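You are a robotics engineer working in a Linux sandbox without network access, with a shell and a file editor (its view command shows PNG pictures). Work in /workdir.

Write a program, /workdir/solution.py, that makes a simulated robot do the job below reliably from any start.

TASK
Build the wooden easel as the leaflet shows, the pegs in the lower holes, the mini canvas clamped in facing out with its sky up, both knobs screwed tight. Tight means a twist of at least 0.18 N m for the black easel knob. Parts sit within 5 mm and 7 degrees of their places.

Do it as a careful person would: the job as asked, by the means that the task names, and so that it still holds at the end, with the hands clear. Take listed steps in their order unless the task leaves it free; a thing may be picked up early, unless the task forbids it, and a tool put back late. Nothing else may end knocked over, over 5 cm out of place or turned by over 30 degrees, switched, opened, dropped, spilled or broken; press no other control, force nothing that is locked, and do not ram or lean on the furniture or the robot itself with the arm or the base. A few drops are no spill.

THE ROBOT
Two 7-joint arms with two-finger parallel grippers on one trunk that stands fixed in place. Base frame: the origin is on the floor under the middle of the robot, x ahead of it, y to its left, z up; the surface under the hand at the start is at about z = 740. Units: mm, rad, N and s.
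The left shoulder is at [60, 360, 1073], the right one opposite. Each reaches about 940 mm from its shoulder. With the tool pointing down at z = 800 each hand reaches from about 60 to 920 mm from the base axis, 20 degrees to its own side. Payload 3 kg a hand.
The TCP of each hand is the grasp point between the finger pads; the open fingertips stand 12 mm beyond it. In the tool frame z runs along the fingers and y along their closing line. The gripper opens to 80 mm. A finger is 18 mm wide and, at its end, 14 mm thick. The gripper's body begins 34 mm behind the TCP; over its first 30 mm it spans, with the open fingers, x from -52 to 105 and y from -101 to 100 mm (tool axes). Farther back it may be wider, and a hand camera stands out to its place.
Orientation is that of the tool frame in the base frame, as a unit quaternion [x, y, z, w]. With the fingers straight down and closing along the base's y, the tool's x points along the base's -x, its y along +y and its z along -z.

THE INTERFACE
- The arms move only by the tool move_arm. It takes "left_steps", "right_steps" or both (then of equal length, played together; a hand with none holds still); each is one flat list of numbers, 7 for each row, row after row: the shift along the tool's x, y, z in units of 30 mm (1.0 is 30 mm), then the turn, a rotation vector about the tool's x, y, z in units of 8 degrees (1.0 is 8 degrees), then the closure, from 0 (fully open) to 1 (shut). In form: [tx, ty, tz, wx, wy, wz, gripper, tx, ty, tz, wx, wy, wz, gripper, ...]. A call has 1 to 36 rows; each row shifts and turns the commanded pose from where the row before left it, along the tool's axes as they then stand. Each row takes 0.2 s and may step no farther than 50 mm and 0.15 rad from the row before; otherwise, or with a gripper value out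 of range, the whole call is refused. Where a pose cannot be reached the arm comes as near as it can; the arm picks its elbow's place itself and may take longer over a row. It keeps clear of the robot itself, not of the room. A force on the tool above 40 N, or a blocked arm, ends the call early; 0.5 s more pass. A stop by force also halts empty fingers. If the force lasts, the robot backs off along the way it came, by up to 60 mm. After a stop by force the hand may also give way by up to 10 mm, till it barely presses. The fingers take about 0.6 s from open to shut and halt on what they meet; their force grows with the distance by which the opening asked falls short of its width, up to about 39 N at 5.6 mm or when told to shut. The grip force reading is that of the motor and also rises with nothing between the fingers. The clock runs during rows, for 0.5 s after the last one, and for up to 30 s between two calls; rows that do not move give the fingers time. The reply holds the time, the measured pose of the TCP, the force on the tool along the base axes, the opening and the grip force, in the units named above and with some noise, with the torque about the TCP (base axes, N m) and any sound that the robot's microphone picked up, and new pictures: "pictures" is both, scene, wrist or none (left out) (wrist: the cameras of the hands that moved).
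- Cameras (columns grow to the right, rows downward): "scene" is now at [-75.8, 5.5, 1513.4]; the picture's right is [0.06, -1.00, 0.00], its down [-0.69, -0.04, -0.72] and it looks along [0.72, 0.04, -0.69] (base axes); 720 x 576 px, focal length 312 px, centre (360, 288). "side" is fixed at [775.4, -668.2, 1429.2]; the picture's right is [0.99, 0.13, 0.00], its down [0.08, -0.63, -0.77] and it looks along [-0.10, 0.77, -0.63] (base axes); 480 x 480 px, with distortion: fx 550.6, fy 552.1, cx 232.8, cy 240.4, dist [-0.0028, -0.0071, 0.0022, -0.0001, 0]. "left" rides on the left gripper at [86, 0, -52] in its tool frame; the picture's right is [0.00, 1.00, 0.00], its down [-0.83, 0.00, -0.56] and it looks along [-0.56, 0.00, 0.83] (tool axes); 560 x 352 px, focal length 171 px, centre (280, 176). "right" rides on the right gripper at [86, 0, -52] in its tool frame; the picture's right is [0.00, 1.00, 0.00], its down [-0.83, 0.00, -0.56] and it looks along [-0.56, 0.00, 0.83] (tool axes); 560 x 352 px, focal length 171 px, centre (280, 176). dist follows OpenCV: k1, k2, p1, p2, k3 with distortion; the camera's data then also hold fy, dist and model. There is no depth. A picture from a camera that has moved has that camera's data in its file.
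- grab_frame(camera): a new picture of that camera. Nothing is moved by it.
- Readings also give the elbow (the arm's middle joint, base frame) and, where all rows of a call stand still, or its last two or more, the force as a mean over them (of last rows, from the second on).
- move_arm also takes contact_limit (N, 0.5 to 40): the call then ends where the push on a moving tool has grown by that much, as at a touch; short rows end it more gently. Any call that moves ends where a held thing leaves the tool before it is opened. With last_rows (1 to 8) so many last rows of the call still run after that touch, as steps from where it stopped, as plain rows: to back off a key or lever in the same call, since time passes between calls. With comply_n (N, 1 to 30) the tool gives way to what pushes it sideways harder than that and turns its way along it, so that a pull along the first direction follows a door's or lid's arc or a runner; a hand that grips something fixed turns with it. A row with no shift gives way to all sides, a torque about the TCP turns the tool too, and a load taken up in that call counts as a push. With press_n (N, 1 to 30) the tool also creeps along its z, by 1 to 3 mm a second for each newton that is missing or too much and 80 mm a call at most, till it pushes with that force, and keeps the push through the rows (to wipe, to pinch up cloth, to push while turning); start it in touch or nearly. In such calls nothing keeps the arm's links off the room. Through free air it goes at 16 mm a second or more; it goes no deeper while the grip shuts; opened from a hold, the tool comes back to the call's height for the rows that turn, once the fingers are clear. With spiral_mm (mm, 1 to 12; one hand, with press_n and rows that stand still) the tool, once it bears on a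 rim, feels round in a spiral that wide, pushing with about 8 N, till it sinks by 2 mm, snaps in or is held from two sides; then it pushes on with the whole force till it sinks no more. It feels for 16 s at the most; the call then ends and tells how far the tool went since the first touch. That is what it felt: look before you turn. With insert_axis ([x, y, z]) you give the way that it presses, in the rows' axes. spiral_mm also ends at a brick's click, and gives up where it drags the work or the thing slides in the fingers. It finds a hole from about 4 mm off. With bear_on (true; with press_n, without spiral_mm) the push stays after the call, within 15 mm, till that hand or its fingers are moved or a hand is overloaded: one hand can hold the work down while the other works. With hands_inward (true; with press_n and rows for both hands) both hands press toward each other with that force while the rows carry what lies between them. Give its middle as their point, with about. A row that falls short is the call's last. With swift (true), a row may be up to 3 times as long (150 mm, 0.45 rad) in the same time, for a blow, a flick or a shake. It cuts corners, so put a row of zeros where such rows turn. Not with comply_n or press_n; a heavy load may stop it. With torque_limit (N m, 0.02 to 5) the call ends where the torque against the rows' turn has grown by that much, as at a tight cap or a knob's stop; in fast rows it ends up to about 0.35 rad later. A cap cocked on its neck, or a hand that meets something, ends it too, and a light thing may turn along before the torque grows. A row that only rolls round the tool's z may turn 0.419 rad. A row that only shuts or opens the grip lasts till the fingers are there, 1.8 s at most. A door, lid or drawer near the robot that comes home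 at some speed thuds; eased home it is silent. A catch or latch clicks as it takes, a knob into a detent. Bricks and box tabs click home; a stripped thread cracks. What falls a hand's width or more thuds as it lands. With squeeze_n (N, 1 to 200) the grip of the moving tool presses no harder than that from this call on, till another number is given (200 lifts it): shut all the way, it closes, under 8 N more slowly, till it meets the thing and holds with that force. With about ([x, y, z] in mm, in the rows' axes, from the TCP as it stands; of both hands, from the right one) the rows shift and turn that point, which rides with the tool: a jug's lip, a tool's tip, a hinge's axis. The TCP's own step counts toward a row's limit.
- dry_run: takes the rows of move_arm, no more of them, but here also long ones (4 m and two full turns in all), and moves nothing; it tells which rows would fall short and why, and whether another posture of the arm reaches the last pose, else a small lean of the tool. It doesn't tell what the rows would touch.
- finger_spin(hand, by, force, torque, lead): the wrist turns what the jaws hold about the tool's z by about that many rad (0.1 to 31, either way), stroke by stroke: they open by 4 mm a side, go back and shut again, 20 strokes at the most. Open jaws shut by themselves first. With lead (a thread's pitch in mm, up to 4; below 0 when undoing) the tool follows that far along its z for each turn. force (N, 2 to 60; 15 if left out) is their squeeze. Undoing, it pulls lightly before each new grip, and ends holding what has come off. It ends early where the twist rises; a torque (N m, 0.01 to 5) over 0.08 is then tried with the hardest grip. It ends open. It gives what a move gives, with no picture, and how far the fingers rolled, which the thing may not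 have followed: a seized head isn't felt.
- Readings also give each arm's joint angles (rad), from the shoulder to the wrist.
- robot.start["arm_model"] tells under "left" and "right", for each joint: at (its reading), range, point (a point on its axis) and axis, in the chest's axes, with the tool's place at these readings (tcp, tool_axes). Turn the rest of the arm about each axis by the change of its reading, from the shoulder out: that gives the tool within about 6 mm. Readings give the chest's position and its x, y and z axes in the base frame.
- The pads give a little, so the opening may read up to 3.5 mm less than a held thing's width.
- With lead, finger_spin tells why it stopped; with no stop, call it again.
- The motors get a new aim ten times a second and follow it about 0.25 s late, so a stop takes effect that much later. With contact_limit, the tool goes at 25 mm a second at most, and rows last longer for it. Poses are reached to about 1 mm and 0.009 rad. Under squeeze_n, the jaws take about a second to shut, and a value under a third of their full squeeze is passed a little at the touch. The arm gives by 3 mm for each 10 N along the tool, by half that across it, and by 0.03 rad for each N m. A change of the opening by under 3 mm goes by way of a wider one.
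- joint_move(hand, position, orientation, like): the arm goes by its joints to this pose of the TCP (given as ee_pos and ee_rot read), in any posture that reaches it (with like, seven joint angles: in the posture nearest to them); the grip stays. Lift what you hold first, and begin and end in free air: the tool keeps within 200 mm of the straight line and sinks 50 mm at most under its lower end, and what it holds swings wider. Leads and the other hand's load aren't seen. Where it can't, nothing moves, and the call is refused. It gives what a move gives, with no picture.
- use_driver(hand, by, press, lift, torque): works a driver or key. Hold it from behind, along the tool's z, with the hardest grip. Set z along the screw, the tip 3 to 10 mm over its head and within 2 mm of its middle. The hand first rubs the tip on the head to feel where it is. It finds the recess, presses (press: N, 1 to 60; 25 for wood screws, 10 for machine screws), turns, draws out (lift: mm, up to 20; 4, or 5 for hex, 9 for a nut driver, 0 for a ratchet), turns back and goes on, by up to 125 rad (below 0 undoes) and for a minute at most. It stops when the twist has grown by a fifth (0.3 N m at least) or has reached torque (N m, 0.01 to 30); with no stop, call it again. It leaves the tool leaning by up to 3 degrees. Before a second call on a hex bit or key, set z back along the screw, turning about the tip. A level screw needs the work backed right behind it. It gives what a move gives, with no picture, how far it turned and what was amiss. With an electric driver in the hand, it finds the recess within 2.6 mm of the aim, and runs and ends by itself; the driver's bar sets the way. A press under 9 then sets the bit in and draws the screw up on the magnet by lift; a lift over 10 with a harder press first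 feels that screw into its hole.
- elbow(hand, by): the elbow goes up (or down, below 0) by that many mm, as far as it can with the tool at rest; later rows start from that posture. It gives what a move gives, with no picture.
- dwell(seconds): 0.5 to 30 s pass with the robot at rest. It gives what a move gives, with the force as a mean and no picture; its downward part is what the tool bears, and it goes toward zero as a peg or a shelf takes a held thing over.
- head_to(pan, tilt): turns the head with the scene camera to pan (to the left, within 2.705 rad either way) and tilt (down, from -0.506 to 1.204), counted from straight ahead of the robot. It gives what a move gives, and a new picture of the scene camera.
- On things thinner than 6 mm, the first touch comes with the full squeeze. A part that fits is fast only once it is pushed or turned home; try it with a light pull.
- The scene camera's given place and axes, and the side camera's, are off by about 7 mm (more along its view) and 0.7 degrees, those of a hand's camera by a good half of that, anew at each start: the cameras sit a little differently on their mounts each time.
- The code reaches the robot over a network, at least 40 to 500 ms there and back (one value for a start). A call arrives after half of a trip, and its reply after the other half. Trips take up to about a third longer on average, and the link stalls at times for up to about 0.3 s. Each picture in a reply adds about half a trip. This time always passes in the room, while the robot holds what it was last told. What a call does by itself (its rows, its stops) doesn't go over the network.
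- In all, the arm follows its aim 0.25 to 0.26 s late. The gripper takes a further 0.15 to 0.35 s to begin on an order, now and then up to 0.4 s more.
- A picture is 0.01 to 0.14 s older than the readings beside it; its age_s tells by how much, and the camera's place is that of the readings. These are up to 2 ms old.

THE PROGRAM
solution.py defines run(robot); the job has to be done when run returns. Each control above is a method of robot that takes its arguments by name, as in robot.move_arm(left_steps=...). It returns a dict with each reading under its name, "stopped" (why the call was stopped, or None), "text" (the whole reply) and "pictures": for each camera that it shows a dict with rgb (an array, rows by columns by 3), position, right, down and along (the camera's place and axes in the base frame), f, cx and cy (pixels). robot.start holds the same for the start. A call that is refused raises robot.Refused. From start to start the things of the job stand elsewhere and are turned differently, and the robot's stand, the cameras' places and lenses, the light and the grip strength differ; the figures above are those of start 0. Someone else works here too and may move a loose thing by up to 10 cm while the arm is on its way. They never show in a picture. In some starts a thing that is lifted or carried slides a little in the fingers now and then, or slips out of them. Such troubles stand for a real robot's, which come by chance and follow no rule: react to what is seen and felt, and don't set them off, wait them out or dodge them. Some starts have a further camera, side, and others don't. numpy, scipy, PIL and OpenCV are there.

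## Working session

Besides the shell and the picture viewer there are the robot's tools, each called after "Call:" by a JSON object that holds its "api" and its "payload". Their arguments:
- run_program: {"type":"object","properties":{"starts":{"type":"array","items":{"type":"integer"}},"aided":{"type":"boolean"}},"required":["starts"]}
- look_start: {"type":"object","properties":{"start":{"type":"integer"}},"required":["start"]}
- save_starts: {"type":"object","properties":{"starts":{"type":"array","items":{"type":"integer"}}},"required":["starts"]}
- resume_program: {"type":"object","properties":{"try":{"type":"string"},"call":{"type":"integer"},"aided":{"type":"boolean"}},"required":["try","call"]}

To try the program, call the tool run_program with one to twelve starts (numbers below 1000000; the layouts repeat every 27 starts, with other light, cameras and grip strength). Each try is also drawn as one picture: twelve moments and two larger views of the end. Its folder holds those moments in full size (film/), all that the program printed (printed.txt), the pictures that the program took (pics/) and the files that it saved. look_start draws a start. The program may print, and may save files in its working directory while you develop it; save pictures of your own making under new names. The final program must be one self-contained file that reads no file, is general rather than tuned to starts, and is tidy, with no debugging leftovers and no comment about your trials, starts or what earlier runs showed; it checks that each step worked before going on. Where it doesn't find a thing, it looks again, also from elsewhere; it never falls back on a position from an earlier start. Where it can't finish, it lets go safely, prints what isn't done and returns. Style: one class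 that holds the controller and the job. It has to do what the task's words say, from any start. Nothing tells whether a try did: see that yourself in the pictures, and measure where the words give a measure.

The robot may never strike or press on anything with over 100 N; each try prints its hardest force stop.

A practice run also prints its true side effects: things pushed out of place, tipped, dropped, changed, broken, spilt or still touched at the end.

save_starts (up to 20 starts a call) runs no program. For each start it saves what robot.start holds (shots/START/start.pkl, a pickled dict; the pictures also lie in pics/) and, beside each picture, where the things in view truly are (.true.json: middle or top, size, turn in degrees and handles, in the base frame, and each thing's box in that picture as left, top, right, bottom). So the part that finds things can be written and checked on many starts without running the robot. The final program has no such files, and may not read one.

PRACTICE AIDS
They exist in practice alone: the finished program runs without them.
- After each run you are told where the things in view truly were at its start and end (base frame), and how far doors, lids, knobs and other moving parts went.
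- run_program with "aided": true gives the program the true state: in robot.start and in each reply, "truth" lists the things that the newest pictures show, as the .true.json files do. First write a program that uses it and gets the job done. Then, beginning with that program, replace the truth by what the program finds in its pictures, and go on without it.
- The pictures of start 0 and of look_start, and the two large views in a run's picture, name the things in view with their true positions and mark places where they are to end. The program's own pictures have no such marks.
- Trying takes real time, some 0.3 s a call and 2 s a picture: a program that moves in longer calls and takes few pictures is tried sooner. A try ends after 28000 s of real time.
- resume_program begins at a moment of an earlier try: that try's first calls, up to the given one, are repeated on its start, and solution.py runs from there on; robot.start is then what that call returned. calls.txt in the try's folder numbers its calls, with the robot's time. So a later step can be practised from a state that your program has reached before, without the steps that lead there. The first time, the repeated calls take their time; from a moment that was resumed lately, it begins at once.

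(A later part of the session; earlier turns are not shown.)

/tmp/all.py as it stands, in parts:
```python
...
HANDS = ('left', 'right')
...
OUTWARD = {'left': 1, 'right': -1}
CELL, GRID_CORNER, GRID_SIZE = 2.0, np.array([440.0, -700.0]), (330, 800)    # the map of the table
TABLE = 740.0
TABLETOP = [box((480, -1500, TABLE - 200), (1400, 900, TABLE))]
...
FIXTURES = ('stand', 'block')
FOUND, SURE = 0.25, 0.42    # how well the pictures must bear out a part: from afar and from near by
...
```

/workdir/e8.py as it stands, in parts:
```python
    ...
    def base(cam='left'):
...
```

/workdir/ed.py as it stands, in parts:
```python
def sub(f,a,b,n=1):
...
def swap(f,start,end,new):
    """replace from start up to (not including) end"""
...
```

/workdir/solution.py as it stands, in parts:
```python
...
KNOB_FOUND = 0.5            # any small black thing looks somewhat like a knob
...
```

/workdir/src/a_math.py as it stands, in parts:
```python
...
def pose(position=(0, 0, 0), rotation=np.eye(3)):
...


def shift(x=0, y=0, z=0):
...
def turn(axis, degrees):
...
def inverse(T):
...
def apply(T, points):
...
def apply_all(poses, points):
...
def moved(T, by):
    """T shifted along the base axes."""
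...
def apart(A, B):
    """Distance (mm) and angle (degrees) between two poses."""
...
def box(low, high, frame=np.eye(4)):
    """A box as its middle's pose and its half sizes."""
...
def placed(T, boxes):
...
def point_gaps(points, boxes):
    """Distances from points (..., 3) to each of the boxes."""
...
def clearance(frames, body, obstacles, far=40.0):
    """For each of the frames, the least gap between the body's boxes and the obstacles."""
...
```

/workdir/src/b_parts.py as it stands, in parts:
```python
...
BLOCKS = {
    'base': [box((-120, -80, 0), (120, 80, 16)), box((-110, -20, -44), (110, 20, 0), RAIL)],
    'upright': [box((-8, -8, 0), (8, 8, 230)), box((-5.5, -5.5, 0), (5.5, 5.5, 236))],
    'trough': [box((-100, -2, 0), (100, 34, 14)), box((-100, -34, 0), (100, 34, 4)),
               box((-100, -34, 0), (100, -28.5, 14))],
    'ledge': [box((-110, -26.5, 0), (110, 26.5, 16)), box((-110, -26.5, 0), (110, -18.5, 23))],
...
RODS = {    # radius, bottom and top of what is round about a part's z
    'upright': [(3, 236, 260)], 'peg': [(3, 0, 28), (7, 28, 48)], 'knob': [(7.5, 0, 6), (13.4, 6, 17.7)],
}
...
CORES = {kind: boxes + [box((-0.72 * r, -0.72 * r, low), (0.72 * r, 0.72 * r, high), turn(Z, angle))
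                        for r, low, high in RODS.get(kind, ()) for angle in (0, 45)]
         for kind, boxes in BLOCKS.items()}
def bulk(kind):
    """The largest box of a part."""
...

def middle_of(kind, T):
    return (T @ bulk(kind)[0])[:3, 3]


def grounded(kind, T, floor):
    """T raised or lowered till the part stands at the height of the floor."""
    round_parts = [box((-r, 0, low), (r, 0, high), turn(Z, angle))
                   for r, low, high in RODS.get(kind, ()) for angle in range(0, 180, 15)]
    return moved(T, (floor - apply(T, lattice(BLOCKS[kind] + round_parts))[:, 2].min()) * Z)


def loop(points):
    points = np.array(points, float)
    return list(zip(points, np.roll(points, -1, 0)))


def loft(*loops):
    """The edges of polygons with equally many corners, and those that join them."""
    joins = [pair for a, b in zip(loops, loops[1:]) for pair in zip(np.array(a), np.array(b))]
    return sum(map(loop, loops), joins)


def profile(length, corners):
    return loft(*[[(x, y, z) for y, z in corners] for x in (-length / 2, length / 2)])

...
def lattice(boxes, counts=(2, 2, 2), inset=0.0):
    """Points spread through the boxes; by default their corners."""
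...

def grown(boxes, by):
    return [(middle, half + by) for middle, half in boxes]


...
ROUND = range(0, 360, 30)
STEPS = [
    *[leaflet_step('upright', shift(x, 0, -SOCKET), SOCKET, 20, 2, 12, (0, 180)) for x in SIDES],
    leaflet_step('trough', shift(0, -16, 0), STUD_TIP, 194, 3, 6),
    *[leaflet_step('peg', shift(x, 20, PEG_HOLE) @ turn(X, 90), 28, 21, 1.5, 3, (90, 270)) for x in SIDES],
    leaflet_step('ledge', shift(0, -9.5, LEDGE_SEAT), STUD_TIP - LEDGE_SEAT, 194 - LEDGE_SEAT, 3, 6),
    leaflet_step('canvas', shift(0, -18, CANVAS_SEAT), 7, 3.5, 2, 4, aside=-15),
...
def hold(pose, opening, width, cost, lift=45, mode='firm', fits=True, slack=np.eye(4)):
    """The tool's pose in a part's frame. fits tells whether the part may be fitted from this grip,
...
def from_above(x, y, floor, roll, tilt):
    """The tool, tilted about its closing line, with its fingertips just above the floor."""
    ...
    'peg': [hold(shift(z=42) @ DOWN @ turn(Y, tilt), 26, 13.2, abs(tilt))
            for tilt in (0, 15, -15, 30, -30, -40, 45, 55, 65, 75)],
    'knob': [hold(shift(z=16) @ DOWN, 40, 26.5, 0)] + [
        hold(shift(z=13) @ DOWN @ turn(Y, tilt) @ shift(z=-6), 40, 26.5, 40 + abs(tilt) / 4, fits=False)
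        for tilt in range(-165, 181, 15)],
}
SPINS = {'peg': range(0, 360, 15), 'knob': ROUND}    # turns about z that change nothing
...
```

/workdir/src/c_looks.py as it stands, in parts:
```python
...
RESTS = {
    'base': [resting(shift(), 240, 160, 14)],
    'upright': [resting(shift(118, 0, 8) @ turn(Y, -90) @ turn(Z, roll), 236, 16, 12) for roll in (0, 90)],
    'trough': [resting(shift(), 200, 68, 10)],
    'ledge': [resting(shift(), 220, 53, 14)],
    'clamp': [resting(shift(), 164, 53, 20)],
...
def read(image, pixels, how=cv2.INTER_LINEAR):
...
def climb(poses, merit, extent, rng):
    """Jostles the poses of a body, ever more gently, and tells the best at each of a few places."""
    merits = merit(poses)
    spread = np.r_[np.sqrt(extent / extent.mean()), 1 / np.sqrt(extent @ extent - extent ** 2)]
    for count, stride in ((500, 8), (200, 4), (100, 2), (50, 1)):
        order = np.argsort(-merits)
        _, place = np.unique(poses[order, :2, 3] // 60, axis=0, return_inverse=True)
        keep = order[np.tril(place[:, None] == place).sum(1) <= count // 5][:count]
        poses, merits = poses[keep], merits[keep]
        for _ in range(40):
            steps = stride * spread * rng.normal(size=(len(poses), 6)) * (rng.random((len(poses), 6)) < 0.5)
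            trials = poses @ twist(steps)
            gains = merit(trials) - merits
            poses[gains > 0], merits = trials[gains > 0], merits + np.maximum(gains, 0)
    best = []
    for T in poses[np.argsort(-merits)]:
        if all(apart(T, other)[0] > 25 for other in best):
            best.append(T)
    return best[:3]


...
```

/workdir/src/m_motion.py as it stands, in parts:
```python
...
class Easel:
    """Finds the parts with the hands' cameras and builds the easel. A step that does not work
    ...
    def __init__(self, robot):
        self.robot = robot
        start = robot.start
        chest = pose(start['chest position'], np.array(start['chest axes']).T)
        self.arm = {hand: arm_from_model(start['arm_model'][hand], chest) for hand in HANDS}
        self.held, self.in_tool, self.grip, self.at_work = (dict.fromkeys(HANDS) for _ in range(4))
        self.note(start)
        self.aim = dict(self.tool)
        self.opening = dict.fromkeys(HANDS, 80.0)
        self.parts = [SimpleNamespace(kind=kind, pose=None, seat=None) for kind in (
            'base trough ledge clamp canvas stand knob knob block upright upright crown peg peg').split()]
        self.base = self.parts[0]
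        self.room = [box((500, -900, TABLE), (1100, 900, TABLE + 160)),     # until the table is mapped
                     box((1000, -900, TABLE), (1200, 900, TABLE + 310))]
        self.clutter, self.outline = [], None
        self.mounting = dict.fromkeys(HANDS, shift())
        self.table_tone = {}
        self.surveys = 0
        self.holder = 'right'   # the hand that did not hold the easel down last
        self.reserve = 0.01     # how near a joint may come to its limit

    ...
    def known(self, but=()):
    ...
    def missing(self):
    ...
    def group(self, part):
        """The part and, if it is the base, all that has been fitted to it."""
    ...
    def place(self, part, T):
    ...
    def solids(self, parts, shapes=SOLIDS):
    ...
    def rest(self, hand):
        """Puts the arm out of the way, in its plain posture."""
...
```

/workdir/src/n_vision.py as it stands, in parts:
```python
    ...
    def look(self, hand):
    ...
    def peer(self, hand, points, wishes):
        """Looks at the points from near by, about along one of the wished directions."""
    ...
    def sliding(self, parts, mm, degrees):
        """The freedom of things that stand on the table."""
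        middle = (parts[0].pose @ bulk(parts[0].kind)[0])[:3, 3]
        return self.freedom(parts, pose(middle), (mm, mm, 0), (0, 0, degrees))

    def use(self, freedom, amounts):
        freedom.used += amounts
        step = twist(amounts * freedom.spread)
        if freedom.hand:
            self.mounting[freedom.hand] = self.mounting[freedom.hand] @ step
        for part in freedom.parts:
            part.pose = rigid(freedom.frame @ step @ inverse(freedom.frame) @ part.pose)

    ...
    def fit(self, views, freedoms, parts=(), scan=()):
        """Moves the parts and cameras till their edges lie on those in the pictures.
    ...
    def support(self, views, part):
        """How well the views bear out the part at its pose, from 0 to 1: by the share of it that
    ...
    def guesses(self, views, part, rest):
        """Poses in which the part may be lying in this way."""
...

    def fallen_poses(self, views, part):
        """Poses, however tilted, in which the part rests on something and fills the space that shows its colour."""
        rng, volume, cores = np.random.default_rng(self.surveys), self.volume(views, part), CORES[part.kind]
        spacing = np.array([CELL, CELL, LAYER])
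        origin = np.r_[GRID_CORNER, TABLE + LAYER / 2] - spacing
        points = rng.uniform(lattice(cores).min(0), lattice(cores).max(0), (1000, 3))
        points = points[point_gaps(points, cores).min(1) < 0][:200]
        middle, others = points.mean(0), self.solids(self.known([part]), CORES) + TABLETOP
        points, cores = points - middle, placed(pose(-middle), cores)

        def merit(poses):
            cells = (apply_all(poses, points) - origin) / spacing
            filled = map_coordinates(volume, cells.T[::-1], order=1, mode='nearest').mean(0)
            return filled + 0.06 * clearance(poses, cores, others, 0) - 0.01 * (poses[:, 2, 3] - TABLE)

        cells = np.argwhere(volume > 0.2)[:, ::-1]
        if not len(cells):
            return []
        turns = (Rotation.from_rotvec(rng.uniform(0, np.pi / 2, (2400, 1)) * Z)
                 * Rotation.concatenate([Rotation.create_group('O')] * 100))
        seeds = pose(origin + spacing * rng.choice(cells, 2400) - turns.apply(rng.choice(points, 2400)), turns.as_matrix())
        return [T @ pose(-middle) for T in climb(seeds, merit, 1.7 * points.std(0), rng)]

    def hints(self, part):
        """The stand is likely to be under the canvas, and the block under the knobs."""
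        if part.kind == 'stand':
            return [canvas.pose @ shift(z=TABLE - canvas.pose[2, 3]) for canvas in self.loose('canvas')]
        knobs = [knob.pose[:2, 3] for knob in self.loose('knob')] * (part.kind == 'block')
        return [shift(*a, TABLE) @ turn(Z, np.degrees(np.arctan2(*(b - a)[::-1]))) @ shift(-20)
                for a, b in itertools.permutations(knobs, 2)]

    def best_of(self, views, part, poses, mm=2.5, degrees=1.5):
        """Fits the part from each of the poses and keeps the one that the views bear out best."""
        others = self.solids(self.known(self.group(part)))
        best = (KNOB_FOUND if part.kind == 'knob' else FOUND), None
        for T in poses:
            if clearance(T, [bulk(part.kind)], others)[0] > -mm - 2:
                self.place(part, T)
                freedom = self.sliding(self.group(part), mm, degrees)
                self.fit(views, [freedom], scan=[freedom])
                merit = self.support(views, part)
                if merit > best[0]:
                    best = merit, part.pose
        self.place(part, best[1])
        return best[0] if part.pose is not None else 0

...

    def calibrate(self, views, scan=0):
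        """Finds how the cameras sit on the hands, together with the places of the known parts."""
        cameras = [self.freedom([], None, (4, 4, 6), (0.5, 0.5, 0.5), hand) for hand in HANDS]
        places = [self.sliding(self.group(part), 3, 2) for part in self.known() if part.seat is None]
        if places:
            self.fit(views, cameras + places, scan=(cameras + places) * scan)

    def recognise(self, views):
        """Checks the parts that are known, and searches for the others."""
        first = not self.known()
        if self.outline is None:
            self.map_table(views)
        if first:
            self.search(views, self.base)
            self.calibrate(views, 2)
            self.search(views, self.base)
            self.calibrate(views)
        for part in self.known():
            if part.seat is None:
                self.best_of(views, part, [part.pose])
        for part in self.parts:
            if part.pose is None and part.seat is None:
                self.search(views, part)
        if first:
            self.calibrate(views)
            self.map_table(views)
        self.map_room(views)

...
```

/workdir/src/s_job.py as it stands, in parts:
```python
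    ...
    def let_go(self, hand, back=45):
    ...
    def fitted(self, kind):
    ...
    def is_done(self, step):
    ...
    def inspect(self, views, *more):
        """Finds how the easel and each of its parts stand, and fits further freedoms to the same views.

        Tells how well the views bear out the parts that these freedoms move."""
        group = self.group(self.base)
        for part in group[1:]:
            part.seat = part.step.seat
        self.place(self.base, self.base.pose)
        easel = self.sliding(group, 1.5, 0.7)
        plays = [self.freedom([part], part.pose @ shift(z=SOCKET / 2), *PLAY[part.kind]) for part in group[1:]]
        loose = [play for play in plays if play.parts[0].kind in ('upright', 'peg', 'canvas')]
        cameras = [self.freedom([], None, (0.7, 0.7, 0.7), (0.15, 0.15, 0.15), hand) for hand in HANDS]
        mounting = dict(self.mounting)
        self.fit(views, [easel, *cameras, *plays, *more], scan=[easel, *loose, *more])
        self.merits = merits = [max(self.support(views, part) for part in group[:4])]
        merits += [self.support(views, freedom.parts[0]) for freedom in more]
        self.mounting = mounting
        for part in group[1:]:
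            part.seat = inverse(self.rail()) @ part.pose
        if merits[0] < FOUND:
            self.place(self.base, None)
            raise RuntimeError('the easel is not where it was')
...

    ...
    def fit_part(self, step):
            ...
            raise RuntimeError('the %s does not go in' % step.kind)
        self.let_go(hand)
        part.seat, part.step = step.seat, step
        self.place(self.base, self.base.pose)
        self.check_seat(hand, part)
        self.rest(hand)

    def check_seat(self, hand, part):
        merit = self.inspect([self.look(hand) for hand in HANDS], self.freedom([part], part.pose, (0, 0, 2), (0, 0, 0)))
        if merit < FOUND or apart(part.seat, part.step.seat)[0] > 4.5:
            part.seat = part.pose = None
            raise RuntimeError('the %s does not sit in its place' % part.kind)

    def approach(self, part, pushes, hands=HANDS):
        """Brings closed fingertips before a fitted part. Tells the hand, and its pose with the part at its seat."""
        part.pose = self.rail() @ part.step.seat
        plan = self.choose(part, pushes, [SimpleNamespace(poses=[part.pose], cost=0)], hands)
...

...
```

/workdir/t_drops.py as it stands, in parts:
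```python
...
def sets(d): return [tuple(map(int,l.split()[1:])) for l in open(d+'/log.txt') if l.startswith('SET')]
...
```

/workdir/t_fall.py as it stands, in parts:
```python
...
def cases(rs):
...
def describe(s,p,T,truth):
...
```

```bash
cd /workdir; export OMP_NUM_THREADS=1 OPENBLAS_NUM_THREADS=1; python - <<'E'
from ed import *
swap('b_',"def middle_of(kind, T):","def loop(points):",'''def middle_of(kind, T):
    return (T @ bulk(kind)[0])[..., :3, 3]


def lowest(kind, T):
    """The height of the part's lowest point."""
    rods = [box((-r, 0, low), (r, 0, high), turn(Z, angle))
            for r, low, high in RODS.get(kind, ()) for angle in range(0, 180, 15)]
    return apply(T, lattice(BLOCKS[kind] + rods))[:, 2].min()


def grounded(kind, T, point):
    """T shifted so that the part stands on the floor with its middle over the point."""
    return moved(T, point - np.r_[middle_of(kind, T)[:2], lowest(kind, T)])


def levelled(kind, T):
    """The pose that the part tips into from T, on a level floor."""
    up = np.round(T[2, :3] / np.abs(T[2, :3]).max() / 1.999)
    tip = Rotation.align_vectors([Z], [T[:3, :3] @ up])[0].as_matrix()
    return grounded(kind, pose(rotation=tip) @ T, np.r_[middle_of(kind, T)[:2], lowest(kind, T)])


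''')
sub('b_','''def grown(boxes, by):''','''def filling(kind):
    """Points spread evenly through a part."""
    corners = lattice(CORES[kind])
    points = np.random.default_rng(0).uniform(corners.min(0), corners.max(0), (1000, 3))
    return points[point_gaps(points, CORES[kind]).min(1) < 0][:200]


def grown(boxes, by):''')
sub('b_','''            for tilt in (0, 15, -15, 30, -30, -40, 45, 55, 65, 75)],
''','''            for tilt in (0, 15, -15, 30, -30, -40, 45, 55, 65, 75)]
    + [hold(frame @ from_above(0, 0, floor, roll, tilt), 26, 13.2, 80 + abs(tilt) / 4, fits=False)
       for frame, floor, rolls in ((shift(z=41) @ turn(Y, 90), -7, (0, 180)), (shift(z=48) @ turn(Y, 180), 8, [0]))
       for roll in rolls for tilt in (-28, -18, 0, 25, 45)],
''')
sub('b_','''        for tilt in range(-165, 181, 15)],
''','''        for tilt in range(-135, 136, 15)] + [
        hold(shift(z=20) @ turn(Y, 180) @ from_above(0, 0, 0.5, 0, tilt), 40, 26.5, 70, fits=False)
        for tilt in (-30, 0, 30, 45)],
''')
swap('n_',"    def fallen_poses(","    def hints(",'''    def fallen_poses(self, views, part):
        """Poses, however tilted, in which the part rests on something and fills the space that shows its colour."""
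        rng, volume, points = np.random.default_rng(self.surveys), self.volume(views, part), filling(part.kind)
        centring, spacing = pose(-points.mean(0)), np.array([CELL, CELL, LAYER])
        points, cores = apply(centring, points), placed(centring, CORES[part.kind])
        origin, others = np.r_[GRID_CORNER, TABLE + LAYER / 2] - spacing, self.solids(self.known([part]), CORES)

        def filled(poses):
            cells = (apply_all(poses, points) - origin) / spacing
            return map_coordinates(volume, cells.T[::-1], order=1, mode='nearest').mean(0)

        def merit(poses):
            return filled(poses) + 0.06 * clearance(poses, cores, others + TABLETOP, 0) - 0.01 * poses[:, 2, 3]

        cells = np.argwhere(volume > 0.15)[:, ::-1]
        if not len(cells):
            return []
        turns = (Rotation.from_rotvec(rng.uniform(0, np.pi / 2, (2400, 1)) * Z)
                 * Rotation.concatenate([Rotation.create_group('O')] * 100))
        places = origin + spacing * rng.choice(cells, 2400) - turns.apply(rng.choice(points, 2400))
        best = climb(pose(places, turns.as_matrix()), merit, 1.7 * points.std(0), rng)
        return list(best[filled(best) > 0.03][:3] @ centring)

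    def floor_under(self, point):
        line = np.linspace(point, (*point[:2], TABLE - 1), 400)
        return line[np.argmax(point_gaps(line, self.solids(self.known(), CORES) + TABLETOP).min(1) < 0)]

    def examine(self, part, T):
        """Looks at a small part from near by, to tell which way up it lies."""
        part.pose, middle = None, middle_of(part.kind, T)
        hand, floor = 'left' if middle[1] > 0 else 'right', self.floor_under(middle)
        views = [self.peer(hand, [middle], [wish]) for wish in ((1, 0, -0.8), (0, -OUTWARD[hand], -0.6))]
        lies = [shift(), turn(Y, 180)] + [turn(Z, angle) @ turn(Y, 90) for angle in ROUND]
        return self.best_of(views, part, [grounded(part.kind, lie, floor) for lie in lies], 3.5, 8, SURE)

    def recover(self, views, part):
        """Searches for a part that has been moved or has fallen, perhaps into its place."""
        step = next((step for step in STEPS if not self.is_done(step)), STEPS[0])
        screwed = part.kind != 'knob' or part.step is step
        if step.kind == part.kind and screwed and self.sits(views, part, step, SURE):
            return
        best = self.search(views, part), part.pose
        if part.kind in SPINS:
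            poses, best = [part.pose] * bool(best[0]) + self.fallen_poses(views, part), (0, None)
            for T in poses:
                if best[0] < 0.6:
                    best = max(best, (self.examine(part, T), part.pose), key=lambda found: found[0])
        elif best[0] < 0.75:
            middle = pose(filling(part.kind).mean(0))
            rolls = (0, 90, 180, 270) if part.kind == 'upright' else (0, 180)
            poses = [T @ middle @ turn(X, over) @ turn(Z, roll) @ inverse(middle)
                     for T in self.fallen_poses(views, part) for over in (0, 180) for roll in rolls]
            if self.best_of(views, part, [T for T in poses if T[2, 2] > -0.6], 3, least=max(best[0] + 0.05, FOUND)):
                return
        part.pose = best[1]

''')
sub('c_','''    best = []
    for T in poses[np.argsort(-merits)]:
        if all(apart(T, other)[0] > 25 for other in best):
            best.append(T)
    return best[:3]
''','''    best = []
    for T in poses[np.argsort(-merits)]:
        if all(apart(T, other)[0] > 25 for other in best):
            best.append(T)
    return np.array(best)
''')
swap('n_',"    def best_of(","    def calibrate(",'''    def best_of(self, views, part, poses, mm=2.5, degrees=1.5, least=FOUND):
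        """Fits the part from each of the poses and keeps the one that the views bear out best."""
        others, mounting = self.solids(self.known(self.group(part))), self.mounting
        best = least, None
        for T in poses:
            if clearance(T, [bulk(part.kind)], others)[0] > -mm - 2:
                self.place(part, T)
                level = np.abs(T[2, :3]).max() > 0.99999
                freedom = self.sliding(self.group(part), mm, degrees) if level else self.tumbling(part, mm)
                self.mounting = dict(mounting)
                self.fit(views, [freedom, *self.wobble()], scan=[freedom])
                merit = self.support(views, part)
                if merit > best[0]:
                    best = merit, part.pose
        self.mounting = mounting
        self.place(part, best[1])
        return best[0] if part.pose is not None else 0

    def search(self, views, part):
        self.place(part, None)
        poses = [T for rest in RESTS[part.kind] for T in self.guesses(views, part, rest)]
        return self.best_of(views, part, self.hints(part) + poses, least=KNOB_FOUND if part.kind == 'knob' else FOUND)

''')
sub('n_','''    def use(self, freedom, amounts):''','''    def tumbling(self, part, mm):
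        """The freedom of a part that leans on something."""
        middle, half = bulk(part.kind)
        return self.freedom([part], part.pose @ middle, (mm, mm, mm), np.degrees(mm / np.sqrt(half @ half - half ** 2)))

    def wobble(self):
        """The freedoms for what is left of the cameras' errors."""
        return [self.freedom([], None, (0.7, 0.7, 0.7), (0.15, 0.15, 0.15), hand) for hand in HANDS]

    def use(self, freedom, amounts):''')
sub('n_','''        middle = (parts[0].pose @ bulk(parts[0].kind)[0])[:3, 3]
        return self.freedom(parts, pose(middle), (mm, mm, 0), (0, 0, degrees))''','''        return self.freedom(parts, pose(middle_of(parts[0].kind, parts[0].pose)), (mm, mm, 0), (0, 0, degrees))''')
sub('n_','''            if part.pose is None and part.seat is None:
                self.search(views, part)
''','''            if part.pose is None and part.seat is None:
                plain = first or self.base.pose is None or part.kind in FIXTURES
                (self.search if plain else self.recover)(views, part)
''')
sub('s_','''        cameras = [self.freedom([], None, (0.7, 0.7, 0.7), (0.15, 0.15, 0.15), hand) for hand in HANDS]
''','')
sub('s_',"self.fit(views, [easel, *cameras, *plays, *more]","self.fit(views, [easel, *self.wobble(), *plays, *more]")
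swap('s_','''        self.let_go(hand)
        part.seat, part.step = step.seat, step''',"    def approach(",'''        self.let_go(hand)
        if not self.sits([self.look(each) for each in HANDS], part, step, FOUND):
            raise RuntimeError('the %s does not sit in its place' % part.kind)
        self.rest(hand)

    def sits(self, views, part, step, least):
        """Whether the views show the part at the step's seat. If so, it counts as fitted."""
        part.seat, part.step = step.seat, step
        self.place(self.base, self.base.pose)
        merit = self.inspect(views, self.freedom([part], part.pose, (0, 0, 2), (0, 0, 0)))
        if merit < least or apart(part.seat, step.seat)[0] > 4.5:
            part.seat = part.pose = None
        return part.seat is not None

''')
sub('m_',"SimpleNamespace(kind=kind, pose=None, seat=None) for kind","SimpleNamespace(kind=kind, pose=None, seat=None, step=None) for kind")
E
cat > t_x.py <<'E'
exec(open('t_fall.py').read())
def examine(self,part,T):
    part.pose,middle=None,middle_of(part.kind,T); floor=self.floor_under(middle)
    lies = [shift(), turn(Y, 180)] + [turn(Z, angle) @ turn(Y, 90) for angle in ROUND]
    return self.best_of(views, part, [grounded(part.kind, lie, floor) for lie in lies], 3.5, 8, .25)
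Easel.examine=examine
for r,a,s,views,truth in cases(map(int,sys.argv[1:])):
    if a!=sets('runs/038_start%d'%r)[-1][0]: continue
    for p in s.parts:
        p.step=min((q for q in STEPS if q.kind==p.kind),key=lambda q:apart(q.seat,p.step.seat)[0]) if p.seat is not None else None
    for p in s.missing():
        if p.kind not in SPINS and s.search(views,p)<0.75: p.pose=None
    for p in sorted(s.missing(),key=lambda p:-bulk(p.kind)[1].prod()):
        t=time.time(); s.recover(views,p); print(r,a,p.kind,'%.1fs'%(time.time()-t),'NONE' if p.pose is None else describe(s,p,p.pose,truth)+' m%.2f'%s.support(views,p),flush=True)
E
(python t_x.py 137 138 139 > v/o1.txt 2>&1 &); python t_x.py 140 141 145 > v/o2.txt 2>&1; sleep 10; cat v/o1.txt v/o2.txt | cut -c1-150
```

```text
137 68 canvas 10.3s [680, -197, 772] e[-1, 0, -3] t63/64 m0.50
137 68 clamp 7.9s [746, 184, 760] e[-1, 0, 0] t21/21 m0.90
137 68 upright 12.3s [679, 473, 759] e[0, 0, 0] t96/96 m0.70
137 68 knob 6.2s [612, -311, 781] e[-2, 0, 0] t0/0 m0.79
137 68 knob 5.0s [765, -177, 753] e[-4, 0, 3] t90/180 m0.59
137 68 peg 5.3s [703, -412, 746] e[-3, 1, 0] t90/90 m0.77
137 68 peg 7.0s NONE
138 92 canvas 7.9s [654, -367, 783] e[-1, 1, 1] t78/77 m0.73
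138 92 knob 6.4s [675, 19, 769] e[0, -1, -2] t90/90 m0.55
138 92 knob 7.2s [680, -306, 753] e[65, 19, -31] t90/19 m0.45
138 92 peg 5.5s [547, -206, 763] e[0, 0, 0] t0/0 m0.62
138 92 peg 7.3s [528, -69, 762] e[-4, -1, -2] t90/90 m0.52
139 64 canvas 6.4s [734, -34, 759] e[-1, 0, 0] t101/101 m0.73
139 64 upright 7.5s [728, -202, 748] e[-2, 0, 1] t90/90 m0.65
139 64 knob 5.2s [646, -324, 781] e[-2, 0, 0] t0/0 m0.72
139 64 knob 4.6s [674, -364, 781] e[-2, 0, 0] t0/0 m0.76
139 64 peg 4.2s [567, -380, 763] e[-2, 0, 0] t0/0 m0.55
139 64 peg 4.8s [747, -166, 746] e[-26, -12, 0] t90/90 m0.73
140 65 canvas 9.9s [742, -226, 781] e[-1, 0, 0] t83/84 m0.60
140 65 ledge 8.1s NONE
140 65 knob 8.4s [586, -344, 749] e[-1, -1, 0] t0/0 m0.86
140 65 knob 8.9s [650, -359, 781] e[-1, 0, 0] t0/0 m0.83
140 65 peg 7.3s [587, -104, 762] e[-1, 2, -2] t90/90 m0.38
140 65 peg 5.3s NONE
141 66 canvas 9.5s [822, -185, 767] e[-6, 2, -1] t83/97 m0.42
141 66 trough 7.3s [715, -20, 757] e[-2, 3, 0] t16/18 m0.51
141 66 crown 5.0s [656, 78, 770] e[1, 0, 0] t13/166 m0.82
141 66 knob 5.7s [688, -371, 749] e[1, 2, 0] t180/180 m0.76
141 66 knob 5.7s NONE
141 66 peg 7.1s [664, -317, 746] e[0, 2, 0] t90/90 m0.68
141 66 peg 5.9s [907, -222, 746] e[244, 96, 0] t90/90 m0.32
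145 78 canvas 5.9s [726, -19, 760] e[0, 0, -10] t75/100 m0.46
145 78 upright 8.3s NONE
145 78 knob 4.3s [746, -254, 749] e[2, 1, 0] t0/0 m0.77
145 78 knob 4.4s [620, -371, 753] e[2, 1, 0] t90/90 m0.75
145 78 peg 3.9s [610, -249, 763] e[1, 0, 0] t0/0 m0.61
145 78 peg 6.0s NONE
```

```bash
cd /workdir; ls; wc -l src/*.py
```

```text
allplan.sh
b.sh
dev.py
e1.py
e10.py
e11.py
e12.py
e13.py
e14.py
e2.py
e3.py
e4.py
e5.py
e6.py
e7.py
e8.py
e9.py
e_common.py
ed.py
ex1.py
fake.py
fit1.py
geo.py
kin.py
lg.sh
lib0.py
load.py
mont.py
ortho.py
pics
plotlay.py
res.py
runs
shots
solution.py
src
src_old4
src_old6
src_old7
src_old8
src_old9
start0
t_a.py
t_can.py
t_ch.py
t_col.py
t_conf.py
t_dbg.py
t_drops.py
t_ev.py
t_ev2.py
t_f.py
t_fake.py
t_fall.py
t_g.py
t_kin.py
t_knob.py
t_lay.py
t_link.py
t_peg.py
t_pegs.py
t_plan.py
t_raw.py
t_st.py
t_stuck.py
t_tab.py
t_track.py
t_v2.py
t_view.py
t_vis.py
t_vis2.py
t_x.py
t_zoom.py
truth.py
v
x_aim.py
x_cap.py
x_drop.py
x_lay.py
x_log.py
x_peg.py
x_stop.py
x_survey.py
x_wipe.py
   244 src/a_math.py
   282 src/b_parts.py
   169 src/c_looks.py
   346 src/m_motion.py
   443 src/n_vision.py
   565 src/s_job.py
  2049 total
```

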